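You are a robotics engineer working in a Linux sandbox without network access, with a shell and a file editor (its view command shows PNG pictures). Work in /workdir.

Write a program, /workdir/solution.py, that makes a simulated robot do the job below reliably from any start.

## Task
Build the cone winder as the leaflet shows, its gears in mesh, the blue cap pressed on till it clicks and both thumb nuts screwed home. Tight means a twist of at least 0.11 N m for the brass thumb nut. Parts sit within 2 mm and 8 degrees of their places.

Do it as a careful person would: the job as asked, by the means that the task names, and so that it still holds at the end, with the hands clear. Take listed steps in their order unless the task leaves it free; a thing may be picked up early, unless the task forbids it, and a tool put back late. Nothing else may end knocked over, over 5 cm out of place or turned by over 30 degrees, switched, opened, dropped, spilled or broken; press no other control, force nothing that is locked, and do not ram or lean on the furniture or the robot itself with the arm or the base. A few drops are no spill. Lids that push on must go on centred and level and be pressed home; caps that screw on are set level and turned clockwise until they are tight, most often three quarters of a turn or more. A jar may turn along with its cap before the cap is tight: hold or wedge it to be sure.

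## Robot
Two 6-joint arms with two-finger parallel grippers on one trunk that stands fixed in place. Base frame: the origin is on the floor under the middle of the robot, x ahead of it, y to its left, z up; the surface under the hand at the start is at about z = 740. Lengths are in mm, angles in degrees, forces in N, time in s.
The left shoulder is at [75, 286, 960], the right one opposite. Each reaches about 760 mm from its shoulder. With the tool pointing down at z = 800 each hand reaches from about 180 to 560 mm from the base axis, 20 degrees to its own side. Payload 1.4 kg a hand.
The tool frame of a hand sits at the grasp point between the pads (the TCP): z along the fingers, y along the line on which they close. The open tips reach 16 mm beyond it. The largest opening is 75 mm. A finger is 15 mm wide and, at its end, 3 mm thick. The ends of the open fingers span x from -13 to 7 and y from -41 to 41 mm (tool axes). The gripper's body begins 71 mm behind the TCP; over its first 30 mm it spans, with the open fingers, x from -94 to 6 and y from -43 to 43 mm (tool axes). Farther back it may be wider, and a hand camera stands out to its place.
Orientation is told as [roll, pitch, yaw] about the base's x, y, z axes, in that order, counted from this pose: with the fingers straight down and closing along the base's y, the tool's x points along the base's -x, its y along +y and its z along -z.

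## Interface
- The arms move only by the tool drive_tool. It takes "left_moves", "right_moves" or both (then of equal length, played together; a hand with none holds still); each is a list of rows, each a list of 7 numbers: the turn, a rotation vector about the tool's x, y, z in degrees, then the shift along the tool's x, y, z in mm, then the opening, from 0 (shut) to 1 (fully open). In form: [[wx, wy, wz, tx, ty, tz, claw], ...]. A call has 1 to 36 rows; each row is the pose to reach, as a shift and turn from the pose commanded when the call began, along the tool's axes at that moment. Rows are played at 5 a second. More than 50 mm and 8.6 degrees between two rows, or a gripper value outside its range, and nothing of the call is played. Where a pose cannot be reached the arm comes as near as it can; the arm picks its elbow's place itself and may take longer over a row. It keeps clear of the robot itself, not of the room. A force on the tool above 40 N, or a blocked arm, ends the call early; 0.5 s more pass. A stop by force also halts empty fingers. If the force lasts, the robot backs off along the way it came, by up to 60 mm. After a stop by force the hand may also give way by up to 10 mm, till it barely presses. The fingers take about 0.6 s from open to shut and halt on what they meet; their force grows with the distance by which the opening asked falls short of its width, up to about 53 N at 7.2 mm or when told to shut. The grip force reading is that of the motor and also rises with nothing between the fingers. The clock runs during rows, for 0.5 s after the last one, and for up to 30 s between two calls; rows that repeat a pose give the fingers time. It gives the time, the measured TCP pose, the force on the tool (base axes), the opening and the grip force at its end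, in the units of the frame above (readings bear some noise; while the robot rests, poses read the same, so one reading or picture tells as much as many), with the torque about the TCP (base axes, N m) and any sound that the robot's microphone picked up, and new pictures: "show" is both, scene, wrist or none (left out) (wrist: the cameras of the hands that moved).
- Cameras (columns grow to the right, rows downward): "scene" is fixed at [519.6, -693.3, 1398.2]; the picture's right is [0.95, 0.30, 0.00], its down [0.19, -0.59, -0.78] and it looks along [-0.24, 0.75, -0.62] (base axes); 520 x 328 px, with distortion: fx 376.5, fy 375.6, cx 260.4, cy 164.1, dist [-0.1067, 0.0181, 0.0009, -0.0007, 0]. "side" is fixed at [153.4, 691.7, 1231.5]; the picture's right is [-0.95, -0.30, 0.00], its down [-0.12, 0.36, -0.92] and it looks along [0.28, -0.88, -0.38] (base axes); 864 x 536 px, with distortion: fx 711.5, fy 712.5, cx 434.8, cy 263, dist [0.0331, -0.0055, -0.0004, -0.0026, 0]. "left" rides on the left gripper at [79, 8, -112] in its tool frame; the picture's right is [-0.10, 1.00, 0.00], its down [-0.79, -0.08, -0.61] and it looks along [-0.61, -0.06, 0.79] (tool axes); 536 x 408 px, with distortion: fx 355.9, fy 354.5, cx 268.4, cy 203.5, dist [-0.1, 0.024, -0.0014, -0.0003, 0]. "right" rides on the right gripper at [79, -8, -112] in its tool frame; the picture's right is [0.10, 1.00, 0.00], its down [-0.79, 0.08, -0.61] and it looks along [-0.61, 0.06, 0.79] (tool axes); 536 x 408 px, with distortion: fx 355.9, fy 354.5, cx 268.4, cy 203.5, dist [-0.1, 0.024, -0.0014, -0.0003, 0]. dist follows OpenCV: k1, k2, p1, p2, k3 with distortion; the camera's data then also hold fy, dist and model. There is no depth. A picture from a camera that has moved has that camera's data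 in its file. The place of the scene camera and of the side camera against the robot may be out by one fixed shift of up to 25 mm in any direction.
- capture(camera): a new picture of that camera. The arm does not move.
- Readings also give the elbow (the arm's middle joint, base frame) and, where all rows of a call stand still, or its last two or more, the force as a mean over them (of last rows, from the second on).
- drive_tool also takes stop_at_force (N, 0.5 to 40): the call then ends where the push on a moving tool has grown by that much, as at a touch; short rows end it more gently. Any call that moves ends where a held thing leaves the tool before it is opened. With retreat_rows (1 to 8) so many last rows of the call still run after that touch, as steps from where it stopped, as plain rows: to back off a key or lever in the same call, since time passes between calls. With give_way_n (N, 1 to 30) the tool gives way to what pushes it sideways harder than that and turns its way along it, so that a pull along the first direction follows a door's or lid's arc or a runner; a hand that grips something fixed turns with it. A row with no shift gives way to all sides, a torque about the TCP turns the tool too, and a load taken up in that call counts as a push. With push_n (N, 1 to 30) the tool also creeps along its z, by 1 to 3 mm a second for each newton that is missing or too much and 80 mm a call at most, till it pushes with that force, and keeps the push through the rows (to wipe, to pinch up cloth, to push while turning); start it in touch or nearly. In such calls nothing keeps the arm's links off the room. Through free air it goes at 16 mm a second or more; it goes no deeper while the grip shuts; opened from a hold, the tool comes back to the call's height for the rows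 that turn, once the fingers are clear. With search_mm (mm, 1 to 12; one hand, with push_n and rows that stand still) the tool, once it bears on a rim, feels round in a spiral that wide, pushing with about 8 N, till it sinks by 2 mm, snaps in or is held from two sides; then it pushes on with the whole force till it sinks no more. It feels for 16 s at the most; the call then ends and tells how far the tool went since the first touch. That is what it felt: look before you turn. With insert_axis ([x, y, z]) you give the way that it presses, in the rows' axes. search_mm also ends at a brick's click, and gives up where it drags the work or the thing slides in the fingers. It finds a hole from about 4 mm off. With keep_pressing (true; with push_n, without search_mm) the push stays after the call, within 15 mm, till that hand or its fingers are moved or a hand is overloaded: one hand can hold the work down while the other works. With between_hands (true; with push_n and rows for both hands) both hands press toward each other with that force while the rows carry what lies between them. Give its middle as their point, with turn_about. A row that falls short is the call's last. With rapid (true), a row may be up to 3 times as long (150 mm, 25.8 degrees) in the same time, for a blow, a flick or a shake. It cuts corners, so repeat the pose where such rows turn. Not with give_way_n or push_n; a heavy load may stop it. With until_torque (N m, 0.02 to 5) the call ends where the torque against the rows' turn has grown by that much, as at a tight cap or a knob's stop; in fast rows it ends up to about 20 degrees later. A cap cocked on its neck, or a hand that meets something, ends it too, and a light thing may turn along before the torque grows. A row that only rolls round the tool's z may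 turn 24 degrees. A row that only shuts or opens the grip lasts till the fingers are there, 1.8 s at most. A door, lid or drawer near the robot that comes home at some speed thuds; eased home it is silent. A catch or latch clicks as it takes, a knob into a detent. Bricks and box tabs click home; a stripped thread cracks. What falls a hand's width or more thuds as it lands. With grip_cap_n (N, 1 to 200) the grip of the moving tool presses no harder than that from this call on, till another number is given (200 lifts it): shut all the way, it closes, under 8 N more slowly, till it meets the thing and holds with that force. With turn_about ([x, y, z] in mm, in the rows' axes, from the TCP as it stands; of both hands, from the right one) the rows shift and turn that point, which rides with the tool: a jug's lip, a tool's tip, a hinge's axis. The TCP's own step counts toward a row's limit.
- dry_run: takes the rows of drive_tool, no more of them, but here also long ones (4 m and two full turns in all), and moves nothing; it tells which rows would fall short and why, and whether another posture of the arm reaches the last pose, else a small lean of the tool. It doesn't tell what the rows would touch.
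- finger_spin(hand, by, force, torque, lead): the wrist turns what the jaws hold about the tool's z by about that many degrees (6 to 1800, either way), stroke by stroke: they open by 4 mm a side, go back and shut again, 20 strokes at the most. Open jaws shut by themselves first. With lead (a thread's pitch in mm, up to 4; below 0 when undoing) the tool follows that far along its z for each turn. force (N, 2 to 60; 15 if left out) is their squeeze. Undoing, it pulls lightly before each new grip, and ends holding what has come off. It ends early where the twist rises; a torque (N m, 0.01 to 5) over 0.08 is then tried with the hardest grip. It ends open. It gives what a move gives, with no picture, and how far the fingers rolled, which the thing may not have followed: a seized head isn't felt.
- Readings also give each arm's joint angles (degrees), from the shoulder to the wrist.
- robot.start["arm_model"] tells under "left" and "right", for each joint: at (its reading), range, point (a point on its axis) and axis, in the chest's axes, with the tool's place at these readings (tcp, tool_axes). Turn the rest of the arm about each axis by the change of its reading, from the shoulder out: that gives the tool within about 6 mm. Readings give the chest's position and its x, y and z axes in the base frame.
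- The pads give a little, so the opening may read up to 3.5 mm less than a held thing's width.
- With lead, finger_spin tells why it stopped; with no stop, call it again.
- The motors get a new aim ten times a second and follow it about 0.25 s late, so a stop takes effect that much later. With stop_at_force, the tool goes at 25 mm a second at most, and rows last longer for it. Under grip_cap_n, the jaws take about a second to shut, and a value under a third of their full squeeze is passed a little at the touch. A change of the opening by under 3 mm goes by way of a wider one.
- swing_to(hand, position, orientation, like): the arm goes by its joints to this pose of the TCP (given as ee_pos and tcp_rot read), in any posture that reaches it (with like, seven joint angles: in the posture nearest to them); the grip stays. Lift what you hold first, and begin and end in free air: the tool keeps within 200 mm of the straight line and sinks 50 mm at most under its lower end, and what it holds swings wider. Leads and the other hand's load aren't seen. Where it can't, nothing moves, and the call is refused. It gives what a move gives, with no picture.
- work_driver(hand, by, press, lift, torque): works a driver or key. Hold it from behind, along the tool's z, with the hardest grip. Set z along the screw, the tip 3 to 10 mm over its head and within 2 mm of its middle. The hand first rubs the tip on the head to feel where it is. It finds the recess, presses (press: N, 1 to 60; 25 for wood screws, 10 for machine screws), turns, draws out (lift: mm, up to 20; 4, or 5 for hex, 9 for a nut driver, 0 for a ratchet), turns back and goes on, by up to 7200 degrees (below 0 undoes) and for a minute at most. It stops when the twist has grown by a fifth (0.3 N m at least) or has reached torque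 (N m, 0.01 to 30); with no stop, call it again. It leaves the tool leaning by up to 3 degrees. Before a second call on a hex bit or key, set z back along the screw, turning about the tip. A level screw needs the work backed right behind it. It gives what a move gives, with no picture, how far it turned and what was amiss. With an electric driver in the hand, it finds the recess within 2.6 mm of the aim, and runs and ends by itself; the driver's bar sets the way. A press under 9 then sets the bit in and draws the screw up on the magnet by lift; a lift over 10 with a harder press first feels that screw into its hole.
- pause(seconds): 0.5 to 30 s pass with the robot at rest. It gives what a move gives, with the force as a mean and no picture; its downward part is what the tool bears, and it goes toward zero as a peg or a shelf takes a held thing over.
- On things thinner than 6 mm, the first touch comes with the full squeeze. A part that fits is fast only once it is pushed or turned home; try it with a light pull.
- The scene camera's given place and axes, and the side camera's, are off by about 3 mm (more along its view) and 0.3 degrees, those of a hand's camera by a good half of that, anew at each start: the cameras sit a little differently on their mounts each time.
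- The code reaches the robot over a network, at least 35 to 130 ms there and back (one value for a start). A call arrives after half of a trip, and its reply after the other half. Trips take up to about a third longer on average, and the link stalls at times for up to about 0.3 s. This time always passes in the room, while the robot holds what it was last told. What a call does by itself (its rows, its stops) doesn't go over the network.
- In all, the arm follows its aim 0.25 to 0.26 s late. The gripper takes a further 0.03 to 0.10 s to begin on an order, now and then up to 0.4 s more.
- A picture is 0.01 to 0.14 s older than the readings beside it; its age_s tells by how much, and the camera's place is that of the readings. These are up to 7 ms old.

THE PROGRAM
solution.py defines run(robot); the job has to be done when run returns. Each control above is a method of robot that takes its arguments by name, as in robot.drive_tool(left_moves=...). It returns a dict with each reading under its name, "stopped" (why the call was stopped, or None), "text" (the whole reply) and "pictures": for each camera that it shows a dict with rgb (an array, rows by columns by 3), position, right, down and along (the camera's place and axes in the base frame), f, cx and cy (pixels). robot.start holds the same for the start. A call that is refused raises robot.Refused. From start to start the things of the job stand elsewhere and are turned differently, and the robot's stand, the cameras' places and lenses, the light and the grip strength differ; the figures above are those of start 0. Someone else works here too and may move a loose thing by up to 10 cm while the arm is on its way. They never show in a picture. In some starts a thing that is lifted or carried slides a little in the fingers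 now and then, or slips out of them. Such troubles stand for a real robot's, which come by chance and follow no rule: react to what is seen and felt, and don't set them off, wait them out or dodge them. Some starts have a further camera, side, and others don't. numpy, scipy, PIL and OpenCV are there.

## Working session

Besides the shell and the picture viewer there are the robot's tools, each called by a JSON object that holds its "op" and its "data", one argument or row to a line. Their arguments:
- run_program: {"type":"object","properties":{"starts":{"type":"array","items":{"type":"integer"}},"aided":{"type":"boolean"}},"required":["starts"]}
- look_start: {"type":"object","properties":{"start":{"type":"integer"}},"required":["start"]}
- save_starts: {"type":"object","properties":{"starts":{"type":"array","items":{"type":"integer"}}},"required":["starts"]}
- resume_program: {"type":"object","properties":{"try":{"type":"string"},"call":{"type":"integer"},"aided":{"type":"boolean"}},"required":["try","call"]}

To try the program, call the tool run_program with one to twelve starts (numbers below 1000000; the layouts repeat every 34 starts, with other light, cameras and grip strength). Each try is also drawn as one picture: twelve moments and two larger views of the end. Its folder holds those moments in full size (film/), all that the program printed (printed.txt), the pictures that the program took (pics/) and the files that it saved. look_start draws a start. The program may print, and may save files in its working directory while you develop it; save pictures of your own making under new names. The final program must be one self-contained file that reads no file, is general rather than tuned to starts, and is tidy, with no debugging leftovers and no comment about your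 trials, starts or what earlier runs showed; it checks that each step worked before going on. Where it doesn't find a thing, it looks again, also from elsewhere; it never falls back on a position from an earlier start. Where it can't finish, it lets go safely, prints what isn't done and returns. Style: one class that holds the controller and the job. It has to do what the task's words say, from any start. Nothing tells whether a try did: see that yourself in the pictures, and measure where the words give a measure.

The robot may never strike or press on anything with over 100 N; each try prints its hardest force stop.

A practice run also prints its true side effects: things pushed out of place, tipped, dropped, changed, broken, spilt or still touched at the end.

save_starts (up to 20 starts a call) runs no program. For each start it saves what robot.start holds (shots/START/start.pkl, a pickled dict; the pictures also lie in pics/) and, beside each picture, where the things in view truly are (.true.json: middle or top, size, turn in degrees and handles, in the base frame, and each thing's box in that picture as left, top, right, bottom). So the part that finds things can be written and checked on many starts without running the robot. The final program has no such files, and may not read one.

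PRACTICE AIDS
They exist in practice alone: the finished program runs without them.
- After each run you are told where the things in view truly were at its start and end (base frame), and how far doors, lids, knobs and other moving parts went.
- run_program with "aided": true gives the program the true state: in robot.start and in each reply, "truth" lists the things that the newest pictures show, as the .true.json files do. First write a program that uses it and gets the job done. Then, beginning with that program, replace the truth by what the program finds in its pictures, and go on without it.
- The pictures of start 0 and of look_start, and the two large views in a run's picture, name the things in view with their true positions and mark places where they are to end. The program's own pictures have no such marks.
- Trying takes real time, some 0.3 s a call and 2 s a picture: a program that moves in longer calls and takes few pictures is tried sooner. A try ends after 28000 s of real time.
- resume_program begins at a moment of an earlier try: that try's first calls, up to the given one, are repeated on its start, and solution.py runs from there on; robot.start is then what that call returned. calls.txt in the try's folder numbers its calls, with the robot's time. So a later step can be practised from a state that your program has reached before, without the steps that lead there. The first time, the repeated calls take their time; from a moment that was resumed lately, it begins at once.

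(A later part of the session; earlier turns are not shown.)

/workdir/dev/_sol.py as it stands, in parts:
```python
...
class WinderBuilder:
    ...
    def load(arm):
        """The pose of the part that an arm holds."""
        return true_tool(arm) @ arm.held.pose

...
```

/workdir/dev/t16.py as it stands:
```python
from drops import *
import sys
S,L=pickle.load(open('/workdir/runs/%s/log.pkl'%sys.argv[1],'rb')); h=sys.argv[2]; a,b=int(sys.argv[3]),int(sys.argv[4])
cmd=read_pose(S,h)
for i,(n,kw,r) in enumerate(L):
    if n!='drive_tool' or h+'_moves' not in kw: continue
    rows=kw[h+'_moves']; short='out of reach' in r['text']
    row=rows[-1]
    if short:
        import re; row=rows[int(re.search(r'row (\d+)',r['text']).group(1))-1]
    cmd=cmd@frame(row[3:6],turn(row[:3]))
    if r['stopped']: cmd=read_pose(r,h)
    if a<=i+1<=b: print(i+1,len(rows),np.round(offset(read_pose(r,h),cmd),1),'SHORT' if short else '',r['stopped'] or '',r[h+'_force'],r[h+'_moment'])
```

```bash
cd /workdir/dev; python t16.py 033_start98 right 126 150; cat > t17.py <<'E'
from drops import *
import sys,glob,re
for d in sorted(glob.glob('/workdir/runs/03[123]_*')):
    try: S,L=pickle.load(open(d+'/log.pkl','rb'))
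    except Exception: continue
    for i,(n,kw,r) in enumerate(L):
        if 'out of reach' in r.get('text',''):
            h='left' if 'left_moves' in kw else 'right'
            print(d[-11:],i+1,len(kw[h+'_moves']),r[h+'_joint angles'],[l for l in r['text'].split('\n') if 'out of reach' in l][0][50:230])
E
python t17.py | head -50
```

```text
126 2 [-1.6 -3.4 -6.5 -0.4  0.7  0.3]   [1.2, 0.5, 0.5] [-0.04, 0.01, -0.04]
128 1 [-1.1 -3.  -5.3 -0.7  0.6 -0. ]   [-0.3, -1.5, 3.0] [0.23, -0.13, -0.01]
129 3 [ 9.5 10.2 20.8  2.5 -2.  -0.1]   [0.7, 1.9, -5.1] [0.01, 0.01, 0.0]
130 3 [11.5 11.9 21.9  2.9 -2.7 -0.5]   [-0.4, -0.6, -5.0] [0.04, 0.01, 0.02]
131 3 [13.2 13.  23.   3.1 -3.2 -0.5]   [1.2, 0.7, -4.8] [0.01, 0.09, 0.02]
133 9 [ 7.5  2.6 12.5  1.4 -1.9  0.4]   [-6.9, -5.1, -4.2] [0.09, -0.03, -0.05]
135 3 [ 6.6  4.1  8.5  1.4 -1.8 -0.2]   [0.3, 0.6, -2.6] [-0.03, 0.02, 0.04]
136 2 [ 8.3  6.4 12.4  1.6 -2.4 -0.3]   [-2.1, -0.9, -3.7] [0.0, 0.06, 0.03]
137 3 [ 5.2  5.3  7.7  1.1 -1.7 -0.3]   [2.3, 0.1, -2.9] [0.02, 0.05, 0.03]
138 6 [ 4.6  5.7  6.8  1.  -1.7 -0.2]   [1.0, 0.0, -2.5] [0.03, 0.04, 0.02]
139 1 [ 4.8  5.8  8.2  0.9 -1.7 -0.3]   [1.8, 0.2, -3.4] [-0.03, 0.09, 0.03]
140 8 [ 5.5  5.6  5.8  1.  -1.5 -0.1]   [-3.1, -3.2, -1.9] [0.04, 0.07, 0.05]
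141 6 [ 5.1  6.   5.7  1.1 -1.3 -0.1]   [0.7, -0.4, -2.4] [-0.08, 0.03, 0.0]
142 4 [ 5.1  6.1  2.7  1.4 -1.4 -0.1]   [0.0, -0.4, 0.5] [-0.01, 0.06, -0.04]
143 2 [ 5.7  5.4  6.6  1.3 -1.4  0.5]   [2.3, 0.4, -1.1] [0.04, 0.09, -0.06]
144 1 [ 2.8  3.4  6.   0.9 -0.7  0.5]   [1.8, 0.9, -0.6] [-0.05, 0.01, -0.04]
145 6 [ 2.9  2.5 13.8  0.7 -0.9  0.5]   [-1.4, -0.5, -0.8] [0.02, -0.03, 0.01]
147 1 [ 2.9  1.6 12.7  0.5 -0.6  0.1]   [-0.8, -0.4, -1.3] [0.06, -0.01, 0.0]
148 4 [-2.9  0.7 -3.6 -0.1  0.5 -0.3]   [2.1, 0.9, 0.8] [-0.04, 0.02, 0.05]
150 4 [-0.   0.   5.3  0.1 -0.9  0.3]   [3.7, 2.4, -0.6] [0.0, 0.02, 0.0]
031_start77 64 36 [25.9, 62.0, 0.0, 54.8, -87.0, 56.0, 108.2] rm can: row 21 (row 21: joint 4 at its end (1 is at the shoulder); short by 8.0 mm and 2.0 degrees)
031_start77 172 2 [40.9, -28.8, 0.0, 157.1, 21.5, 93.8, 9.3] rm can: row 1 (row 1: the arm would meet the robot's body; short by 19.0 mm and 0.0 degrees)
031_start77 173 16 [41.1, -29.2, 0.0, 157.1, 21.5, 94.0, 9.3] rm can: row 1 (row 1: the arm would meet the robot's body; short by 42.0 mm and 1.0 degrees)
031_start77 175 5 [40.9, -29.5, 0.0, 157.0, 21.5, 93.9, 9.2] rm can: row 1 (row 1: the arm would meet the robot's body; short by 18.0 mm and 2.0 degrees)
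031_start77 176 2 [40.9, -29.5, 0.0, 157.1, 21.5, 93.9, 9.2] rm can: row 1 (row 1: the arm would meet the robot's body; short by 21.0 mm and 0.0 degrees)
031_start77 177 16 [40.8, -29.5, 0.0, 157.1, 21.5, 93.9, 9.2] rm can: row 1 (row 1: the arm would meet the robot's body; short by 39.0 mm and 1.0 degrees)
031_start77 179 5 [40.8, -29.5, 0.0, 157.0, 21.5, 93.9, 9.2] rm can: row 1 (row 1: the arm would meet the robot's body; short by 21.0 mm and 2.0 degrees)
031_start77 180 2 [40.8, -29.5, 0.0, 157.0, 21.5, 93.9, 9.2] rm can: row 1 (row 1: the arm would meet the robot's body; short by 19.0 mm and 0.0 degrees)
031_start77 181 16 [40.9, -29.5, 0.0, 157.0, 21.5, 93.9, 9.3] rm can: row 1 (row 1: the arm would meet the robot's body; short by 40.0 mm and 1.0 degrees)
031_start77 183 5 [40.9, -29.5, 0.0, 157.0, 21.5, 93.9, 9.3] rm can: row 1 (row 1: the arm would meet the robot's body; short by 20.0 mm and 2.0 degrees)
031_start77 184 2 [40.9, -29.5, 0.0, 157.0, 21.5, 93.9, 9.3] rm can: row 1 (row 1: the arm would meet the robot's body; short by 20.0 mm and 0.0 degrees)
031_start77 185 16 [40.7, -29.5, 0.0, 157.0, 21.5, 93.9, 9.2] rm can: row 1 (row 1: the arm would meet the robot's body; short by 40.0 mm and 0.0 degrees)
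031_start77 187 5 [40.8, -29.5, 0.0, 157.0, 21.5, 93.9, 9.2] rm can: row 1 (row 1: the arm would meet the robot's body; short by 20.0 mm and 2.0 degrees)
031_start77 188 2 [40.8, -29.5, 0.0, 157.0, 21.5, 93.9, 9.2] rm can: row 1 (row 1: the arm would meet the robot's body; short by 20.0 mm and 0.0 degrees)
031_start77 189 16 [40.8, -29.5, 0.0, 157.0, 21.5, 93.9, 9.3] rm can: row 1 (row 1: the arm would meet the robot's body; short by 39.0 mm and 0.0 degrees)
031_start77 190 11 [40.8, -29.5, 0.0, 157.0, 21.5, 93.9, 9.3] rm can: row 1 (row 1: the arm would meet the robot's body; short by 25.0 mm and 2.0 degrees)
031_start77 192 5 [40.9, -29.5, 0.0, 157.0, 21.5, 93.9, 9.2] rm can: row 1 (row 1: the arm would meet the robot's body; short by 15.0 mm and 1.0 degrees)
031_start77 193 11 [40.9, -29.5, 0.0, 157.0, 21.5, 93.9, 9.2] rm can: row 1 (row 1: the arm would meet the robot's body; short by 16.0 mm and 0.0 degrees)
031_start77 195 5 [40.9, -29.5, 0.0, 157.0, 21.5, 93.9, 9.3] rm can: row 1 (row 1: the arm would meet the robot's body; short by 15.0 mm and 1.0 degrees)
031_start77 196 11 [40.9, -29.5, 0.0, 157.0, 21.5, 93.9, 9.3] rm can: row 1 (row 1: the arm would meet the robot's body; short by 15.0 mm and 0.0 degrees)
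032_start86 117 36 [51.0, 11.8, 0.0, 118.0, 46.4, 86.9, -117.4] rm can: row 13 (row 13: joint 6 at its end (1 is at the shoulder); short by 2.0 mm and 4.0 degrees)
032_start86 120 36 [51.3, 11.8, 0.0, 118.1, 46.1, 87.1, -117.5] rm can: row 2 (row 2: joint 6 at its end (1 is at the shoulder); short by 3.0 mm and 6.0 degrees)
032_start86 123 36 [51.4, 11.8, 0.0, 118.1, 46.2, 87.2, -117.6] rm can: row 2 (row 2: joint 6 at its end (1 is at the shoulder); short by 4.0 mm and 6.0 degrees)
032_start86 126 36 [51.6, 11.8, 0.0, 118.1, 46.1, 87.2, -117.6] rm can: row 2 (row 2: joint 6 at its end (1 is at the shoulder); short by 4.0 mm and 6.0 degrees)
032_start86 129 36 [51.8, 11.8, 0.0, 118.2, 46.1, 87.1, -117.6] rm can: row 2 (row 2: joint 6 at its end (1 is at the shoulder); short by 3.0 mm and 6.0 degrees)
032_start86 132 36 [51.8, 11.8, 0.0, 118.2, 46.1, 86.9, -117.4] rm can: row 2 (row 2: joint 6 at its end (1 is at the shoulder); short by 3.0 mm and 6.0 degrees)
032_start86 135 36 [52.0, 11.8, 0.0, 118.2, 46.1, 86.7, -117.5] rm can: row 2 (row 2: joint 6 at its end (1 is at the shoulder); short by 4.0 mm and 6.0 degrees)
032_start86 138 36 [52.3, 11.8, 0.0, 118.2, 46.0, 86.5, -117.5] rm can: row 2 (row 2: joint 6 at its end (1 is at the shoulder); short by 3.0 mm and 6.0 degrees)
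032_start86 141 36 [52.6, 11.8, 0.0, 118.3, 45.9, 86.3, -117.7] rm can: row 2 (row 2: joint 6 at its end (1 is at the shoulder); short by 4.0 mm and 6.0 degrees)
032_start86 144 36 [53.1, 11.8, 0.0, 118.5, 45.6, 86.2, -117.5] rm can: row 2 (row 2: joint 6 at its end (1 is at the shoulder); short by 4.0 mm and 6.0 degrees)
032_start86 147 36 [53.5, 11.8, 0.0, 118.7, 45.3, 86.0, -117.6] rm can: row 2 (row 2: joint 6 at its end (1 is at the shoulder); short by 4.0 mm and 6.0 degrees)
032_start86 148 36 [53.5, 11.8, 0.0, 118.7, 45.4, 86.0, -117.5] rm can: row 2 (row 2: joint 6 at its end (1 is at the shoulder); short by 14.0 mm and 5.0 degrees)
032_start86 151 36 [53.5, 11.8, 0.0, 118.7, 45.4, 85.7, -117.6] rm can: row 2 (row 2: joint 6 at its end (1 is at the shoulder); short by 11.0 mm and 5.0 degrees)
032_start86 154 36 [53.6, 12.1, 0.0, 118.7, 45.7, 85.7, -117.6] rm can: row 2 (row 2: joint 6 at its end (1 is at the shoulder); short by 10.0 mm and 5.0 degrees)
033_start98 83 1 [37.0, 57.3, 0.0, 67.5, 26.5, 103.3, 20.0] rm can: row 1 (row 1: the arm can't take that pose from this posture; short by 0.0 mm and 4.0 degrees)
033_start98 89 7 [36.8, 70.2, 0.0, 16.1, 72.0, 102.2, 18.3] rm can: row 1 (row 1: the arm can't take that pose from this posture; short by 11.0 mm and 2.0 degrees)
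```

```bash
cd /workdir/runs/033_start92; sed -n '/STEP nut over the cone/,$p' log.txt | cut -c1-200 | sed -n '8,50p'; cd /workdir/dev; sed -n 1,140p src/a_geometry.py
```

```text
[386 615/1329] held 24.10 0.60 40.60 [-0.3  0.2 -0.1  0.1  0.1  0.1] T383,78,767 y-67 t0 f759;565,26,810 y-99 t0 f803
[388 618/1336]   look 83 r [484.5 -82.4 900.2] h5.7 t28.2 base True 0.82 103 [ 0.6 -1.8  0.3 -0.2 -0.   0.2] sd [0.2 0.1 0.2]
[388 618/1336] held 24.10 0.57 38.68 [-0.   0.   0.1  0.1 -0.1 -0. ] T491,-83,888 y-62 t2 f880;565,26,810 y-99 t0 f803
[390 619/1341]   look 84 r [558.1 -70.9 911.2] h6.4 t29.8 base False 0.51 14 [-0.5 -0.3 -0.3 -0.   0.1  0. ] sd [0.4 0.3 0.5]
[390 619/1341] held 24.10 0.67 46.35 [-0.3 -0.   0.   0.   0.4  0. ] T564,-70,900 y-61 t1 f892;565,26,810 y-99 t0 f803
[395 625/1352]   hole 0 0 [-0.7  1.5] [0.7 0.8] 1.62
[396 628/1357]   rubbed [4.4 0.6] 6.51
[397 629/1359]   lowered to 130.90 [ 4.   0.8 -1.5  0.3 -0.9 -0.4] [-1.9, -1.7, 0.9] 24.00
[400 631/1364]   look 85 r [563.9 -71.6 920.4] h5.9 t31.3 base False 0.26 3 [-0.6 -0.1 -0.3 -0.   0.1  0. ] sd [0.4 0.7 0.5]
[400 631/1364] seated thumb nut 0.55 48.72 [ 0.1 -1.  -1.7  0.   0.1  5.8] T565,-73,878 y-62 t0 f870;565,26,810 y-99 t0 f803
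[400 631/1365] turning right 45.00 90.00 -42.00 90.00
[406 640/1377]   look 86 r [560.7 -78.8 891.9] h90.1 t45.5 base True 0.70 35 [ 2.4 -1.5 -1.3 -0.3 -0.3 -0.1] sd [0.2 0.6 0.4]
[406 640/1377]   nut 0.69 [ 0.6 -0.1  6.2] 6.64 T565,-73,878 y-62 t0 f870;565,26,810 y-99 t0 f803
[411 652/1398]   look 87 r [559.5 -77.3 891. ] h90.5 t44.6 base False 0.45 24 [ 3.7  0.2 -0.7 -0.  -0.3 -0. ] sd [0.3 1.2 0.8]
[411 652/1398]   nut 0.26 [ 0.2 -0.   6. ] 6.18 T565,-73,877 y160 t0 f870;565,26,810 y-99 t0 f803
[416 663/1418]   look 88 r [555.7 -79.6 885.5] h90.3 t44.8 base True 0.72 42 [ 0.4  0.2  0.   0.  -0.   0. ] sd [0.2 0.5 0.4]
[416 663/1418]   nut 0.66 [0.5 0.  5.9] 5.82 T565,-73,877 y26 t0 f870;565,26,810 y-99 t0 f803
[421 674/1437]   look 89 r [559.3 -77.4 891.2] h90.4 t44.9 base False 0.06 3 [-0.   0.1  0.1  0.   0.  -0. ] sd [0.5 1.  0.7]
[421 674/1437]   nut 0.29 [0.1 0.1 5.8] 5.36 T565,-73,877 y-109 t0 f869;565,26,810 y-99 t0 f803
[426 686/1458]   look 90 r [555.8 -77.9 888.8] h90.4 t45.0 base True 0.51 28 [ 2.1 -0.1 -0.5 -0.  -0.2 -0.1] sd [0.3 1.  0.7]
[426 686/1458]   nut 0.35 [0.3 0.1 5.1] 4.91 T565,-73,876 y117 t0 f869;565,26,810 y-99 t0 f803
[431 698/1478]   look 91 r [559.1 -78.  889.9] h90.5 t44.9 base False 0.40 20 [ 3.2 -0.2 -0.8 -0.2 -0.4 -0.2] sd [0.4 1.8 1.2]
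[431 698/1478]   nut 0.22 [ 0.1 -0.   5. ] 4.45 T565,-73,876 y-18 t0 f868;565,26,810 y-99 t0 f803
[436 709/1498]   look 92 r [556.7 -78.5 888. ] h90.1 t45.0 base True 0.53 28 [ 0.6 -0.2  0.1 -0.  -0.1  0. ] sd [0.4 1.7 1.2]
[436 709/1498]   nut 0.27 [ 0.2 -0.1  3.8] 3.99 T565,-73,875 y-155 t0 f868;565,26,810 y-99 t0 f803
[441 720/1517]   look 93 r [558.2 -78.  887.6] h90.4 t44.8 base False 0.48 26 [ 2.  -0.3  0.  -0.2 -0.3  0. ] sd [0.6 2.7 1.7]
[441 720/1517]   nut 0.28 [ 0.2 -0.1  3.2] 3.53 T565,-73,875 y71 t0 f867;565,26,810 y-99 t0 f803
[446 732/1537]   look 94 r [555.5 -78.2 883.6] h90.2 t44.4 base True 0.61 36 [-1.5  0.3 -0.4  0.1  0.1  0. ] sd [0.3 1.  0.7]
[446 732/1537]   nut 0.69 [ 0.2 -0.   3.1] 3.11 T565,-73,874 y-64 t0 f867;565,26,810 y-99 t0 f803
[451 743/1556]   look 95 r [556.  -78.5 885.6] h90.2 t45.0 base True 0.54 30 [ 1.7 -0.4 -0.2 -0.2 -0.1  0.1] sd [0.5 1.8 1.3]
[451 743/1556]   nut 0.30 [-0.   0.   2.4] 2.65 T565,-73,874 y162 t0 f866;565,26,810 y-99 t0 f803
[456 754/1576]   look 96 r [556.3 -74.  882.6] h90.5 t44.9 base True 0.63 36 [ 1.8 -4.3  2.9 -0.  -0.4 -0. ] sd [0.3 1.4 0.8]
[456 754/1576]   nut 0.34 [ 0.4 -0.   2.5] 2.19 T565,-73,873 y26 t0 f866;565,26,810 y-99 t0 f803
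[461 766/1595]   look 97 r [556.3 -76.5 884.7] h90.6 t44.8 base True 0.63 36 [ 1.3 -1.1  0.3  0.3 -0.2 -0.2] sd [0.3 1.4 0.9]
[461 766/1595]   nut 0.39 [ 0.1 -0.   1.2] 1.74 T565,-73,873 y-109 t0 f865;565,26,810 y-99 t0 f803
[466 777/1615]   look 98 r [556.2 -86.  881. ] h90.0 t45.7 base True 0.70 43 [-0.8  5.   1.  -1.1  0.   0.3] sd [0.4 1.2 1.1]
[466 777/1615]   nut 0.24 [0.5 0.  1.4] 1.28 T565,-73,872 y116 t0 f865;565,26,810 y-99 t0 f803
[471 788/1633]   look 99 r [556.2 -81.7 884.1] h90.0 t46.3 base True 0.53 28 [ 3.   1.4  0.8 -1.4 -0.5  0.5] sd [0.7 2.  1.8]
[471 788/1633]   nut 0.26 [ 0.2 -0.   0.6] 0.82 T565,-73,872 y-18 t0 f864;565,26,810 y-99 t0 f803
[476 799/1653]   look 100 r [554.  -89.2 875.1] h88.6 t49.4 base True 0.56 33 [ 3.2  1.8  4.6 -4.3 -0.5  1.6] sd [0.4 2.1 1.1]
[476 799/1653]   nut 0.31 [ 0.1 -0.   0.4] 0.36 T565,-73,871 y-152 t0 f864;565,26,810 y-99 t0 f803
[477 802/1656] TROUBLE a thumb nut is gone from its shaft
[481 807/1666]   look 101 r [ 448.5 -124.7 1020.9] h25.2 t28.6 base False 0.14 7 [ 1.3 -0.7  0.3  0.  -0.1 -0.2] sd [0.8 0.8 1. ]
"""Builds the cone winder with two soft arms, guided by the cameras on the hands.

Lengths are in mm and angles in degrees. Poses are 4 x 4 matrices in the robot's base frame.
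"""
from itertools import product
from types import SimpleNamespace as Record

import cv2
import numpy as np
from scipy.spatial import ConvexHull


# ---------------------------------------------------------------- rigid motions

def turn(vector):
    """Rotation matrix of a rotation vector."""
    return cv2.Rodrigues(np.radians(np.asarray(vector, float)))[0]


def turn_of(matrix):
    """Rotation vectors of rotation matrices."""
    axis = (matrix[..., [2, 0, 1], [1, 2, 0]] - matrix[..., [1, 2, 0], [2, 0, 1]]) / 2
    sine = np.linalg.norm(axis, axis=-1, keepdims=True)
    cosine = (np.trace(matrix, axis1=-2, axis2=-1)[..., None] - 1) / 2
    return axis / np.maximum(sine, 1e-12) * np.degrees(np.arctan2(sine, cosine))


def frame(place=(0, 0, 0), axes=None):
    pose = np.eye(4)
    pose[:3, 3] = place
    if axes is not None:
        left, _, right = np.linalg.svd(axes)
        pose[:3, :3] = left @ right
    return pose


def upright(place=(0, 0, 0), yaw=0.0):
    return frame(place, turn([0, 0, yaw]))


def inverse(pose):
    return np.linalg.inv(pose)


def carry(pose, points):
    """Points taken through a pose, or rows of points through each of an array of poses."""
    place = pose[:3, 3] if pose.ndim == 2 else pose[:, None, :3, 3]
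    return np.asarray(points, float) @ np.swapaxes(pose[..., :3, :3], -1, -2) + place


def nudge(pose, step):
    """The pose shifted by step[:3] and turned about its own origin by step[3:], along the outer axes."""
    return frame(pose[:3, 3] + step[:3], turn(step[3:]) @ pose[:3, :3])


def offset(pose, other):
    """The step that nudges pose to other."""
    rotation = other[..., :3, :3] @ np.swapaxes(pose[..., :3, :3], -1, -2)
    return np.concatenate([other[..., :3, 3] - pose[..., :3, 3], turn_of(rotation)], -1)


def raised(pose, height):
    return frame((0, 0, height)) @ pose


def turned(pose, point, yaw):
    """The pose turned about the vertical through a point."""
    return upright(point, yaw) @ frame(-np.asarray(point, float)) @ pose


def yaw_of(pose):
    return np.degrees(np.arctan2(pose[1, 0] - pose[0, 1], pose[0, 0] + pose[1, 1]))


def lean_of(pose):
    return np.degrees(np.arccos(np.clip(pose[2, 2], -1, 1)))


def wrap(angle, period=360.0):
    return (angle + period / 2) % period - period / 2


def spread_of(*sigmas):
    return np.diag(np.square(np.array(sigmas, float)))


def spread_about(pose, point, spread, yaw=0.0):
    """A pose's covariance, given the covariance of its motion about a point, along axes turned by yaw."""
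    about = np.kron(np.eye(2), turn([0, 0, yaw]))
    about[:3, 3:] = np.radians(np.cross(about[3:, 3:].T, pose[:3, 3] - point)).T
    return about @ spread @ about.T


# ---------------------------------------------------------------- shapes

def circle(count):
    angles = np.arange(count) * 2 * np.pi / count
    return np.c_[np.cos(angles), np.sin(angles)]


def hull(points):
    """Half spaces, as rows (normal, offset), whose meet is the convex hull of the points."""
    return np.unique(ConvexHull(points).equations.round(4), axis=0)


def prism(foot, top, low, high):
    return np.r_[np.c_[foot, np.full(len(foot), low)], np.c_[top, np.full(len(top), high)]]


def drum(radius, low, high, top=None, at=(0, 0), rims=(True, True), sign=0, trust=1.0):
    """An upright cylinder or cone. sign tells if it is redder (1) or less red (-1) than what lies around it."""
    top = radius if top is None else top
    return Record(kind="drum", radius=radius, top=top, low=low, high=high, at=np.array(at, float), rims=rims, sign=sign,
                  trust=trust, corners=prism(at + radius * circle(14), at + top * circle(14), low, high))


def block(half_x, half_y, low, high, at=(0, 0), rounded=False, sign=0, trust=1.0):
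    """An upright box. A rounded one shows no edges but its silhouette."""
    outline = np.array(at, float) + np.array([[1, -1], [1, 1], [-1, 1], [-1, -1]]) * [half_x, half_y]
    return Record(kind="block", half=np.array([half_x, half_y]), at=np.array(at, float), outline=outline, low=low,
                  high=high, rounded=rounded, sign=sign, trust=trust, corners=prism(outline, outline, low, high))


def teeth(count, flank, high):
    """A gear rim with a tooth along x. flank lists the radius and half width of a tooth from its root to its tip."""
    side = np.array([(radius, -half) for radius, half in flank] + flank[::-1])
    outline = np.vstack([side @ turn([0, 0, 360 * k / count])[:2, :2].T for k in range(count)])
    root = flank[0][0] * circle(14)
    return Record(kind="teeth", count=count, outline=outline, radius=flank[-1][0], top=flank[-1][0], at=np.zeros(2), low=0.0,
                  high=high, rounded=False, sign=0, trust=1.0, corners=prism(root, root, 0, high))


def mark(solid):
    """Only the outlines of a solid's ends: a hole's mouths or a flat patch."""
    solid.corners = None
    return solid


def line(points, outward):
    """A free edge through the points."""
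```

```bash
cd /workdir/dev; sed -n 140,270p src/a_geometry.py; sed -n 1,175p src/b_pictures.py
```

```text
    """A free edge through the points."""
    points = np.array(points, float)
    return Record(kind="line", points=points, outward=np.tile(outward, (len(points) - 1, 1)), sign=0, trust=1.0,
                  corners=None)


def shape(*solids):
    bulks = [solid.corners for solid in solids if solid.corners is not None]
    return Record(solids=solids, hulls=[hull(corners) for corners in bulks], corners=np.vstack([np.zeros((0, 3)), *bulks]))


def strokes(starts, ends, outward, spacing, sign):
    """Sample straight edges. Each row holds a point, its tangent, the outward direction and the sign."""
    lengths = np.linalg.norm(ends - starts, axis=1)
    counts = np.maximum(np.round(lengths / spacing), 1).astype(int)
    index = np.repeat(np.arange(len(starts)), counts)
    share = (np.arange(len(index)) - np.repeat(np.cumsum(counts) - counts, counts) + 0.5) / counts[index]
    along = (ends - starts)[index]
    return np.c_[starts[index] + along * share[:, None], along / counts[index, None], outward[index],
                 np.broadcast_to(sign, len(starts))[index]]


def drum_edges(solid, eye, spacing):
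    toward = eye[:2] - solid.at
    distance = max(np.linalg.norm(toward), 1e-6)
    bulk = solid.corners is not None
    taper = (solid.top - solid.radius) / max(solid.high - solid.low, 1e-6)
    limit = (solid.radius + taper * (eye[2] - solid.low)) / distance
    rows = []
    for radius, height, shown, open_to_eye in ((solid.radius, solid.low, solid.rims[0], eye[2] < solid.low),
                                               (solid.top, solid.high, solid.rims[1], eye[2] > solid.high)):
        if shown:
            out = circle(max(10, int(2 * np.pi * radius / spacing)))
            facing = (out @ toward / distance > limit) & bulk
            flat = np.zeros(len(out))
            along = out[:, ::-1] * [-1, 1] * 2 * np.pi * radius / len(out)
            rim = np.c_[solid.at + radius * out, flat + height, along, flat, out, flat,
                        np.where(facing & open_to_eye, 0, solid.sign)]
            rows.append(rim[facing | open_to_eye])
    if bulk and abs(limit) < 1:
        angles = np.arctan2(toward[1], toward[0]) + np.array([-1, 1]) * np.arccos(limit)
        out = np.c_[np.cos(angles), np.sin(angles)]
        ends = prism(solid.at + solid.radius * out, solid.at + solid.top * out, solid.low, solid.high)
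        rows.append(strokes(ends[:2], ends[2:], np.c_[out, [0, 0]], spacing, solid.sign))
    return rows


def outline_edges(solid, eye, spacing):
    here, after = solid.outline, np.roll(solid.outline, -1, axis=0)
    out = np.c_[after[:, 1] - here[:, 1], here[:, 0] - after[:, 0], np.zeros(len(here))]
    out /= np.linalg.norm(out, axis=1)[:, None]
    facing = (((eye[:2] - here) * out[:, :2]).sum(1) > 0) & (solid.corners is not None)
    low, high = np.split(prism(here, here, solid.low, solid.high), 2)
    rows = []
    for level, open_to_eye in ((high, eye[2] > solid.high), (low, eye[2] < solid.low)):
        shown = facing ^ open_to_eye if solid.rounded else facing | open_to_eye
        if open_to_eye or solid.kind == "block":
            sign = np.where(facing & open_to_eye, 0, solid.sign)
            rows.append(strokes(level[shown], np.roll(level, -1, axis=0)[shown], out[shown], spacing, sign[shown]))
    if solid.kind == "teeth":
        facing &= np.minimum(np.hypot(*here.T), np.hypot(*after.T)) > solid.radius - 0.01
    if not solid.rounded:
        before = np.roll(facing, 1)
        seen = facing | before
        back = np.where(facing[:, None], np.roll(out, 1, axis=0), out)
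        rows.append(strokes(low[seen], high[seen], back[seen], spacing, np.where(facing & before, 0, solid.sign)[seen]))
    return rows


def hidden(points, eye, hulls, skin=0.0):
    """Which of the points have one of the hulls, grown by skin, between them and the eye."""
    covered = np.zeros(len(points), bool)
    for planes in hulls:
        near = points @ planes[:, :3].T + planes[:, 3] - skin
        far = planes[:, :3] @ eye + planes[:, 3] - skin
        close = ~((near > 0) & (far > 0)).any(1)
        if close.any():
            near = near[close]
            crossing = near / np.where(np.abs(near - far) < 1e-9, 1e-9, near - far)
            covered[close] |= np.where(near > 0, crossing, 0).max(1) < np.where(far > 0, crossing, 1).min(1)
    return covered


def edges(model, eye, spacing):
    """The edge samples of a shape that an eye (in the shape's own frame) sees, each with its solid's trust."""
    rows = [np.zeros((0, 11))]
    for solid in model.solids:
        if solid.kind == "line":
            found = [strokes(solid.points[:-1], solid.points[1:], solid.outward, spacing, solid.sign)]
        else:
            found = (drum_edges if solid.kind == "drum" else outline_edges)(solid, eye, spacing)
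        rows += [np.c_[some, np.full(len(some), solid.trust)] for some in found]
    rows = np.vstack(rows)
    return rows[~hidden(rows[:, :3], eye, model.hulls, -0.3)]


def placed(hulls, pose):
    """Hulls of a shape, taken to where the shape stands."""
    back = inverse(pose)
    return [planes @ back for planes in hulls]


def distance_to(model, points, under=False):
    """How far points (in a shape's frame) stay from the shape and, if asked for, from all that lies under it."""
    least = np.full(points.shape[:-1], np.inf)
    for solid in model.solids:
        if solid.corners is None:
            continue
        flat = points[..., :2] - solid.at
        if solid.kind == "block":
            beyond = np.abs(flat) - solid.half
            aside = np.linalg.norm(np.maximum(beyond, 0), axis=-1) + np.minimum(beyond.max(-1), 0)
        else:
            radius = np.interp(points[..., 2], (solid.low, solid.high), (solid.radius, solid.top))
            aside = np.hypot(flat[..., 0], flat[..., 1]) - radius
        above = np.maximum(points[..., 2] - solid.high, -np.inf if under else solid.low - points[..., 2])
        outside = np.hypot(np.maximum(aside, 0), np.maximum(above, 0))
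        least = np.minimum(least, outside + np.minimum(np.maximum(aside, above), 0))
    return least


def distance_over(model, points):
    return distance_to(model, points, under=True)


def lowest_point(model, axes):
    """The height of a turned shape's lowest point over its origin."""
    rims = [prism(solid.outline, solid.outline, 0, solid.high) for solid in model.solids if solid.kind == "teeth"]
    return (np.vstack([model.corners, *rims]) @ axes[2]).min()


# ---------------------------------------------------------------- pictures

def make_view(picture, eye, blockers=()):
    """A picture with its camera's pose, and the hulls that stand in front of the scene."""
    lens = [float(v) for v in (picture["f"], picture["fy"], picture["cx"], picture["cy"], *picture["dist"][:4])]
    smooth = cv2.GaussianBlur(picture["rgb"].astype(np.float32), (0, 0), 0.7)
    return Record(smooth=smooth, lens=lens, eye=eye, blockers=list(blockers), tones=None, ridges=None)


def project(view, points):
    """Pixels of points; those that lie behind the camera or far outside the picture come out negative."""
    local = (points - view.eye[:3, 3].astype(points.dtype)) @ view.eye[:3, :3].astype(points.dtype)
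    depth = np.maximum(local[..., 2], 1e-3)
    x, y = np.clip(local[..., 0] / depth, -2, 2), np.clip(local[..., 1] / depth, -2, 2)
    fx, fy, cx, cy, k1, k2, p1, p2 = view.lens
    square = x * x + y * y
    gain = 1 + square * (k1 + k2 * square)
    u = fx * (x * gain + 2 * p1 * x * y + p2 * (square + 2 * x * x)) + cx
    v = fy * (y * gain + 2 * p2 * x * y + p1 * (square + 2 * y * y)) + cy
    return np.where((square < 2)[..., None], np.stack([u, v], -1), -1000)


def in_picture(view, pixels, margin=3):
    height, width = view.smooth.shape[:2]
    u, v = pixels[..., 0], pixels[..., 1]
    return (u > margin) & (u < width - 1 - margin) & (v > margin) & (v < height - 1 - margin)


def visible(view, points, blockers=()):
    shown = in_picture(view, project(view, points))
    shown[shown] = ~hidden(points[shown], view.eye[:3, 3], [*view.blockers, *blockers])
    return shown


def sample(image, pixels, method=cv2.INTER_LINEAR):
    """The image's values at rows of pixels; zero outside the picture."""
    pixels = np.ascontiguousarray(pixels, np.float32)
    return np.concatenate([cv2.remap(image, pixels[k:k + 30000], None, method) for k in range(0, len(pixels), 30000)])


def sight(view, model, pose, blockers=(), apart=4.0):
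    """The visible edge samples of a shape at a pose, with their pixels and outward normals in the picture."""
    eye = view.eye[:3, 3]
    rows = edges(model, carry(inverse(pose), eye), apart * np.linalg.norm(eye - pose[:3, 3]) / view.lens[0])
    points = carry(pose, rows[:, :3])
    pixels = project(view, points)
    along = (project(view, points + 0.05 * rows[:, 3:6] @ pose[:3, :3].T) - pixels) / 0.05
    out = project(view, points + 0.1 * rows[:, 6:9] @ pose[:3, :3].T) - pixels
    length = np.linalg.norm(along, axis=1)
    normals = along[:, ::-1] * [1, -1] / np.maximum(length, 1e-9)[:, None]
    normals *= np.where((normals * out).sum(1) < 0, -1, 1)[:, None]
    keep = in_picture(view, pixels) & ~hidden(points, eye, view.blockers, 0.8) & ~hidden(points, eye, blockers, -0.3)
    return Record(local=rows[keep, :3], sign=rows[keep, 9], pixels=pixels[keep], normals=normals[keep],
                  weight=(np.minimum(length / apart, 1) * rows[:, 10])[keep], share=keep.sum() / max(len(keep), 1))


def find_edges(view, seen, reach):
    """For each edge sample, the offset along its normal and the merit of the best edge within reach."""
    steps = np.arange(-reach - 1.5, reach + 1.6, 0.5)
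    across = seen.pixels[:, None] + seen.normals[:, None] * steps[:, None]
    along = (seen.normals[:, ::-1] * [1, -1])[:, None]
    corner = np.array(view.smooth.shape[1::-1]) - 3
    profile = sum(sample(view.smooth, np.clip(across + k * along, 1, corner), cv2.INTER_CUBIC) for k in (-1, 0, 1)) / 3
    change = profile[:, 4:] - profile[:, :-4]
    level = (profile[:, 4:] + profile[:, :-4]).mean(2) / 2
    strength = np.linalg.norm(change, axis=2) * (change[..., 0] * seen.sign[:, None] <= 0)
    before, middle, after = strength[:, :-2], strength[:, 1:-1], strength[:, 2:]
    shift = steps[3:-3] + 0.25 * (before - after) / np.minimum(before - 2 * middle + after, -1e-6)
    contrast = middle / (level[:, 1:-1] + 30)
    merit = contrast ** 2 / (contrast ** 2 + 0.12 ** 2) * ((middle >= before) & (middle > after))
    best = np.argmax(np.sqrt(contrast) * merit * np.exp(-np.square(steps[3:-3] / reach)), axis=1)
    rows = np.arange(len(best))
    return np.clip(shift[rows, best], -reach, reach), merit[rows, best]


def fit(view, model, prior, spread, reaches=(6, 4, 2.5, 2), blockers=(), start=None):
    """Fit a shape's pose to the edges of a picture, given a prior pose with its 6 x 6 covariance.

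    support is the share of the visible outline that lies on edges, count the number of such samples.
    """
    prior_weight = np.linalg.inv(spread)
    pose = prior if start is None else start
    result = Record(pose=pose, spread=spread, support=0.0, count=0.0, share=0.0, surprise=0.0)
    for reach in reaches:
        seen = sight(view, model, pose, blockers)
        if len(seen.local) < 6:
            break
        shift, merit = find_edges(view, seen, reach)
        target = seen.pixels + seen.normals * shift[:, None]
        arms = seen.local @ pose[:3, :3].T
        moved = project(view, (pose[:3, 3] + arms)[:, None] + 0.05 * np.eye(3)) - seen.pixels[:, None]
        slope = (moved * seen.normals[:, None]).sum(2) / 0.05
        slope = np.c_[slope, np.radians(np.cross(arms, slope))]
        for scale in (reach / 2, reach / 3, reach / 4, reach / 4):
            miss = ((target - project(view, carry(pose, seen.local))) * seen.normals).sum(1)
            trust = merit * seen.weight / (1 + (miss / scale) ** 2) ** 2 / max(0.7, scale) ** 2
            weight = slope.T @ (slope * trust[:, None]) + prior_weight
            pose = nudge(pose, np.linalg.solve(weight, slope.T @ (trust * miss) + prior_weight @ offset(pose, prior)))
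        count = (merit * seen.weight * np.exp(-np.square(miss))).sum()
        step = offset(prior, pose)
        result = Record(pose=pose, spread=np.linalg.inv(weight), support=count / seen.weight.sum(), count=count,
                        share=seen.share, surprise=step @ prior_weight @ step)
    return result


def depth_spread(view, pose, sigma):
    """The covariance of a pose that is unsure only in its distance from the camera."""
    ray = np.r_[pose[:3, 3] - view.eye[:3, 3], 0, 0, 0]
    return np.outer(ray, ray) * sigma ** 2 / (ray @ ray)


def best_fit(view, model, priors, spread, reaches=(4, 2.5, 2), blockers=()):
    """The best of the fits from several priors. One that hides most of the shape counts for less."""
    fits = [fit(view, model, prior, spread, reaches, blockers) for prior in priors]
    most = max(result.count for result in fits) + 1e-6
    return max(fits, key=lambda result: result.support * min(1, 0.25 + result.count / most))


def square_turn(gear, sightings, blockers):
    """The turn by whole teeth that brings a gear's square onto the edges of some views, each given with the gear's pose."""
    rim, _, square = gear.model.solids[:3]
    spread = spread_of(0.5, 0.5, 0.5, 0.1, 0.1, 0.3)
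    return max(wrap(np.arange(0, gear.period, 360 / rim.count), 180), key=lambda yaw: sum(
        fit(view, shape(square), pose @ upright(yaw=yaw), spread, (2, 2), blockers).count for view, pose in sightings))


def ridges(view):
    """Per pixel, the direction of an edge as a vector of doubled angle, of a length up to 1 for a clear edge."""
    if view.ridges is None:
        across, down = (cv2.Sobel(view.smooth, cv2.CV_32F, *order) / 4 / (view.smooth.mean(2, keepdims=True) + 30)
                        for order in ((1, 0), (0, 1)))
        xx, xy, yy = (across * across).sum(2), (across * down).sum(2), (down * down).sum(2)
        field = np.dstack([xx - yy, 2 * xy]) / (xx + yy + 0.15 ** 2)[..., None]
        view.ridges = cv2.GaussianBlur(field.astype(np.float32), (0, 0), 0.7)
    return view.ridges


def match(view, model, pose, shifts, blockers=()):
    """How well a shape's outline lies on edges, for the pose moved by each of the shifts."""
    seen = sight(view, model, pose, blockers, apart=5.0)
    if len(seen.local) < 6:
        return np.zeros(len(shifts))
    some = slice(None, None, len(seen.local) // 120 + 1)
    (x, y), weight = seen.normals[some].T, seen.weight[some]
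    points = carry(pose, seen.local[some]).astype(np.float32) + shifts[:, None].astype(np.float32)
    field = sample(ridges(view), project(view, points))
    return (field[..., 0] @ (weight * (x * x - y * y)) + field[..., 1] @ (weight * 2 * x * y)) / max(weight.sum(), 1)


def tones(view):
    """Per pixel, the brightness and two colour ratios as logarithms, counted from those of the table."""
    if view.tones is None:
        mix = np.array([[1 / 3, 1, 0], [1 / 3, -1, 1], [1 / 3, 0, -1]], np.float32)
        image = np.log(view.smooth + 10) @ mix
        points = table_grid(*middle_and_half(BENCH), 8)
        points = points[visible(view, points)]
        values = sample(image, project(view, points)[:, None])[:, 0] if len(points) > 50 else image.reshape(-1, 3)
        warm = values[:, 1] + values[:, 2] > np.percentile(values[:, 1] + values[:, 2], 30)
        view.tones = image - np.median(values[warm], axis=0)
    return view.tones


def table_grid(middle, half, step):
    x, y = np.meshgrid(*[np.arange(-reach, reach + 1e-6, step) + at for at, reach in zip(middle, half)])
    return np.c_[x.ravel(), y.ravel(), np.full(x.size, TABLE)]


def tone_at(view, kind, places):
    """The colour that a part's top would show at each of the places."""
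    radius, height = kind.patch
    points = (places[:, None] + np.c_[radius * circle(7), np.full(7, height)]).astype(np.float32)
    return np.median(sample(tones(view), project(view, points)), axis=1)


def tone_miss(view, kind, places):
```

```bash
cd /workdir/dev; cat > t18.py <<'E'
import glob,re,collections,numpy as np
D=collections.defaultdict(list); G=collections.defaultdict(list)
for d in sorted(glob.glob('/workdir/runs/0[23]*')):
    if int(d.split('/')[-1][:3])<28: continue
    try: L=open(d+'/log.txt').read().split('\n')
    except OSError: continue
    name=None; bad=False
    for i,l in enumerate(L):
        if 'STEP' in l: bad=False
        if 'TROUBLE' in l: bad=True
        if bad: continue
        m=re.search(r'\] plan (.*?) (left|right)',l)
        if m: name=m.group(1); first=True
        m=re.search(r'\] located (.*?) (0\.\d\d) ',l)
        if m and first: D[m.group(1)].append((float(m.group(2)),d[-11:],' '.join(L[i+1:i+2])[:0], 'TROUBLE' in L[i+1])); first=False
        m=re.search(r'\] at grip (0\.\d\d) ',l)
        if m: G[name].append((float(m.group(1)),d[-11:]))
for k in D: print(k,len(D[k]),[(a,b[-2:],'T'*c) for a,b,_,c in sorted(D[k])[:8]])
print()
for k in G: print(k,len(G[k]),[(a,b[-2:]) for a,b in sorted(G[k])[:8]])
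E
python t18.py; sed -n 175,312p src/b_pictures.py
```

```text
small gear 39 [(0.5, '65', ''), (0.5, '71', ''), (0.5, '73', ''), (0.52, '66', ''), (0.53, '63', ''), (0.53, '78', ''), (0.53, '94', ''), (0.53, '98', '')]
brass gear 41 [(0.07, '84', 'T'), (0.1, '86', 'T'), (0.53, '65', ''), (0.53, '73', ''), (0.54, '65', ''), (0.54, '67', ''), (0.55, '66', ''), (0.57, '77', '')]
large gear 57 [(0.06, '85', 'T'), (0.25, '97', 'T'), (0.55, '66', ''), (0.57, '90', ''), (0.58, '69', ''), (0.58, '78', ''), (0.58, '84', ''), (0.59, '62', '')]
crank 45 [(0.47, '86', ''), (0.5, '66', ''), (0.5, '80', ''), (0.5, '86', ''), (0.51, '68', ''), (0.51, '86', ''), (0.51, '90', ''), (0.51, '91', '')]
blue cap 41 [(0.57, '73', ''), (0.59, '94', ''), (0.62, '69', ''), (0.68, '71', ''), (0.68, '81', ''), (0.69, '68', ''), (0.7, '64', ''), (0.7, '76', '')]
cone plate 40 [(0.28, '72', ''), (0.42, '66', ''), (0.49, '67', ''), (0.49, '94', ''), (0.5, '67', ''), (0.5, '68', ''), (0.51, '64', ''), (0.52, '69', '')]
cone 37 [(0.08, '83', 'T'), (0.32, '67', ''), (0.34, '63', ''), (0.36, '01', ''), (0.37, '71', ''), (0.37, '84', ''), (0.39, '73', ''), (0.39, '80', '')]
yarn guide 33 [(0.46, '99', ''), (0.48, '98', ''), (0.52, '84', ''), (0.53, '76', ''), (0.54, '64', ''), (0.56, '87', ''), (0.57, '65', ''), (0.58, '96', '')]
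thumb nut 70 [(0.09, '01', 'T'), (0.46, '73', ''), (0.47, '69', ''), (0.48, '66', ''), (0.49, '74', ''), (0.49, '78', ''), (0.49, '95', ''), (0.49, '98', '')]

small gear 39 [(0.16, '99'), (0.47, '73'), (0.48, '65'), (0.48, '66'), (0.5, '67'), (0.5, '85'), (0.51, '71'), (0.52, '77')]
brass gear 38 [(0.41, '66'), (0.46, '65'), (0.46, '65'), (0.46, '77'), (0.47, '67'), (0.49, '98'), (0.51, '68'), (0.51, '81')]
large gear 38 [(0.57, '78'), (0.58, '70'), (0.58, '90'), (0.59, '79'), (0.6, '01'), (0.61, '64'), (0.61, '69'), (0.61, '80')]
crank 40 [(0.43, '80'), (0.49, '66'), (0.5, '82'), (0.52, '67'), (0.52, '67'), (0.52, '69'), (0.53, '91'), (0.53, '01')]
blue cap 39 [(0.45, '69'), (0.48, '94'), (0.5, '71'), (0.5, '96'), (0.54, '64'), (0.56, '76'), (0.57, '68'), (0.58, '81')]
cone plate 37 [(0.45, '66'), (0.46, '68'), (0.47, '69'), (0.5, '67'), (0.5, '76'), (0.5, '80'), (0.52, '84'), (0.52, '88')]
cone 35 [(0.38, '90'), (0.39, '94'), (0.41, '85'), (0.45, '84'), (0.46, '76'), (0.48, '89'), (0.48, '99'), (0.49, '63')]
yarn guide 32 [(0.11, '91'), (0.54, '99'), (0.56, '76'), (0.56, '84'), (0.57, '64'), (0.57, '98'), (0.58, '96'), (0.6, '65')]
thumb nut 69 [(0.52, '66'), (0.52, '69'), (0.54, '78'), (0.55, '65'), (0.56, '83'), (0.56, '90'), (0.56, '00'), (0.57, '76')]
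def tone_miss(view, kind, places):
    return np.square((tone_at(view, kind, places) - kind.tone[0]) / kind.tone[1]).sum(1)


def candidates(view, kind, middle, half, stances, count, blockers=()):
    """Poses within a rectangle of the table at which colour and outline suggest a part, with colour misses and scores."""
    step = kind.grain * np.clip(np.linalg.norm(view.eye[:3, 3] - [*middle, TABLE]) / view.lens[0], 0.5, 1.0)
    places = table_grid(middle, half, step)
    places = places[visible(view, places + [0, 0, kind.patch[1]])]
    if not len(places):
        return []
    misses = tone_miss(view, kind, places)
    likely = np.argsort(misses)[:min(int((misses < 25).sum()), 150000 // len(stances))]
    likely = likely[~hidden(places[likely] + [0, 0, kind.patch[1]], view.eye[:3, 3], blockers)]
    places, misses = places[likely], misses[likely]
    scores = np.zeros((len(places), len(stances)))
    cells = np.unique(places[:, :2] // 70, axis=0, return_inverse=True)[1].ravel()
    for cell in np.unique(cells):
        inside = cells == cell
        centre = places[inside].mean(0)
        for column, stance in enumerate(stances):
            scores[inside, column] = match(view, kind.model, frame(centre) @ stance, places[inside] - centre)
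    best = scores.max(1, initial=-1) - 0.005 * misses
    found = []
    while len(found) < count and best.max(initial=0) > 0:
        index = np.argmax(best)
        found.append((frame(places[index]) @ stances[np.argmax(scores[index])], misses[index], best[index]))
        best[np.linalg.norm(places - places[index], axis=1) < 12] = -1
    return found


def search_part(view, kind, middle, half, blockers=(), count=3):
    """Fits of a part that stands on the table within a rectangle, the best first."""
    stances = [upright(yaw=yaw) for yaw in kind.yaws]
    found = []
    for pose, miss, _ in candidates(view, kind, middle, half, stances, count):
        slack = np.linalg.norm(view.eye[:3, 3] - pose[:3, 3]) / 300
        result = fit(view, kind.model, pose, spread_of(6, 6, 3 * slack, slack, slack, 8), (4, 3, 2, 2), blockers)
        result.kind, result.score = kind, result.support * min(1, 0.3 + result.share) - 0.008 * miss
        found.append(result)
    return sorted(found, key=lambda result: -result.score)


def search_table(view, kinds, blockers):
    """Sightings of parts anywhere on the table. Of two at one place, the one that explains more of the picture stays."""
    found = [result for kind in kinds for result in search_part(view, kind, *middle_and_half(BENCH), blockers, 4)]
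    return [one for one in found if one.score > one.kind.least and not any(
        np.linalg.norm(offset(one.pose, other.pose)[:2]) < 18
        and other.count * other.support ** 2 > one.count * one.support ** 2 for other in found)]


def resting_ways(kind):
    """The turns in which a fallen part may rest, in groups that have its core at one height."""
    size = np.linalg.norm(kind.model.corners - kind.fall.core, axis=1).max()
    spins = kind.yaws[::len(kind.yaws) // 12 + 1] if kind.model.solids[0].kind == "teeth" or kind is CRANK else (0,)
    ways = [(0, 0, kind.yaws)] + [(lean, spin, np.linspace(0, 360, int(size * lean / 80) + 6, endpoint=False))
                                  for lean in (20, 40, 60) if lean < 1.3 * kind.fall.tips_at for spin in spins[:12]]
    for lean, spins in kind.fall.lies.items():
        around = kind.yaws if lean == 180 else np.linspace(0, 360, int(1.5 * size) + 6, endpoint=False)
        ways += [(lean, spin, around) for spin in spins]
    return [[turn([0, 0, yaw]) @ turn([0, lean, 0]) @ turn([0, 0, spin]) for yaw in around] for lean, spin, around in ways]


def loose_tone(kind):
    return kind.tone[0], kind.tone[1] * [1.6, 1.3, 1.3]


def tone_share(view, kind, pose, blockers):
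    """The share of a part's visible body that has the part's colour."""
    solids = [solid.corners for solid in kind.model.solids if solid.corners is not None and solid.trust]
    points = carry(pose, np.vstack([corners.mean(0) + (corners - corners.mean(0)) * 0.7 for corners in solids]))
    points = points[visible(view, points, blockers)]
    if len(points) < 5:
        return 0.0
    mean, spread = loose_tone(kind)
    return np.exp(-np.square((sample(tones(view), project(view, points)[:, None])[:, 0] - mean) / spread).sum(1) / 10).mean()


def known_scene(view, things):
    """The hulls of known things (shapes with their poses), and the edges that they show in a view."""
    hulls = [placed(model.hulls, pose) for model, pose in things]
    seen = [sight(view, model, pose, sum(hulls[:k] + hulls[k + 1:], []), apart=2.0) for k, (model, pose) in enumerate(things)]
    return Record(hulls=sum(hulls, []), pixels=np.vstack([one.pixels for one in seen]),
                  normals=np.vstack([one.normals for one in seen]))


def judge(view, kind, result, scene):
    """Score a fit by its colour and by those of its edges that no known thing explains."""
    seen = sight(view, kind.model, result.pose, scene.hulls)
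    explained = ((np.linalg.norm(seen.pixels[:, None] - scene.pixels, axis=2) < 2)
                 & (np.abs(seen.normals @ scene.normals.T) > 0.9)).any(1)
    support = result.support * (1 - seen.weight @ explained / max(seen.weight.sum(), 1))
    colour = np.clip((tone_share(view, kind, result.pose, scene.hulls) - 0.3) / 0.45, 0, 1)
    result.score = support * min(1, 0.3 + result.share) * colour
    result.evidence = seen.weight.sum() * (support * colour - 0.25)
    return result


def fit_fallen(view, kind, pose, level, scene):
    """Fit a part that rests with its lowest point near a level, and may lean more or less than in the given pose."""
    for reaches in ((6, 4), (3, 2, 2)):
        ray = carry(pose, kind.fall.core) - view.eye[:3, 3]
        lift = level - pose[2, 3] - lowest_point(kind.model, pose[:3, :3])
        pose = frame(ray * lift / min(ray[2], -0.5 * np.linalg.norm(ray))) @ pose
        spread = spread_about(pose, carry(pose, kind.fall.core), spread_of(6, 6, 1.5, 7, 7, 7)) + depth_spread(view, pose, 2)
        result = fit(view, kind.model, pose, spread, reaches, scene.hulls)
        pose = result.pose
    result.level = level
    return judge(view, kind, result, scene)


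def search_fallen(view, kind, grounds, scene, count=40):
    """Fits of a part that may rest in any way on rectangles (middle, half, level), the best first."""
    found = []
    for ways in resting_ways(kind):
        height = kind.fall.core @ ways[0][2] - lowest_point(kind.model, ways[0])
        for middle, half, level in grounds:
            lift = level - TABLE + height
            body = Record(model=kind.model, patch=(kind.fall.radius, lift), tone=loose_tone(kind), grain=2.0)
            stances = [frame((0, 0, lift), axes) @ frame(-kind.fall.core) for axes in ways]
            found += [(score, pose, level) for pose, _, score in candidates(view, body, middle, half, stances, 4, scene.hulls)]
    found.sort(key=lambda candidate: -candidate[0])
    return sorted((fit_fallen(view, kind, pose, level, scene) for _, pose, level in found[:count]),
                  key=lambda result: -result.evidence)


def search_base(view):
    """The best fit of the base anywhere on the table, for a camera that may be several degrees off."""
    stances = [upright((0, 0, lift), yaw) for yaw in (-6, -3, 0, 3, 6) for lift in (-24, -12, 0, 12, 24)]
    fits = [fit(view, BASE.model, pose, spread_of(20, 20, 20, 4, 4, 4), (12, 8, 6, 4, 3, 2))
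            for pose, _, _ in candidates(view, BASE, *middle_and_half(BENCH), stances, 6)]
    return max(fits, key=lambda result: result.support * result.count, default=None)


def middle_and_half(bounds):
    return np.mean(bounds, axis=1), np.ptp(bounds, axis=1) / 2
```

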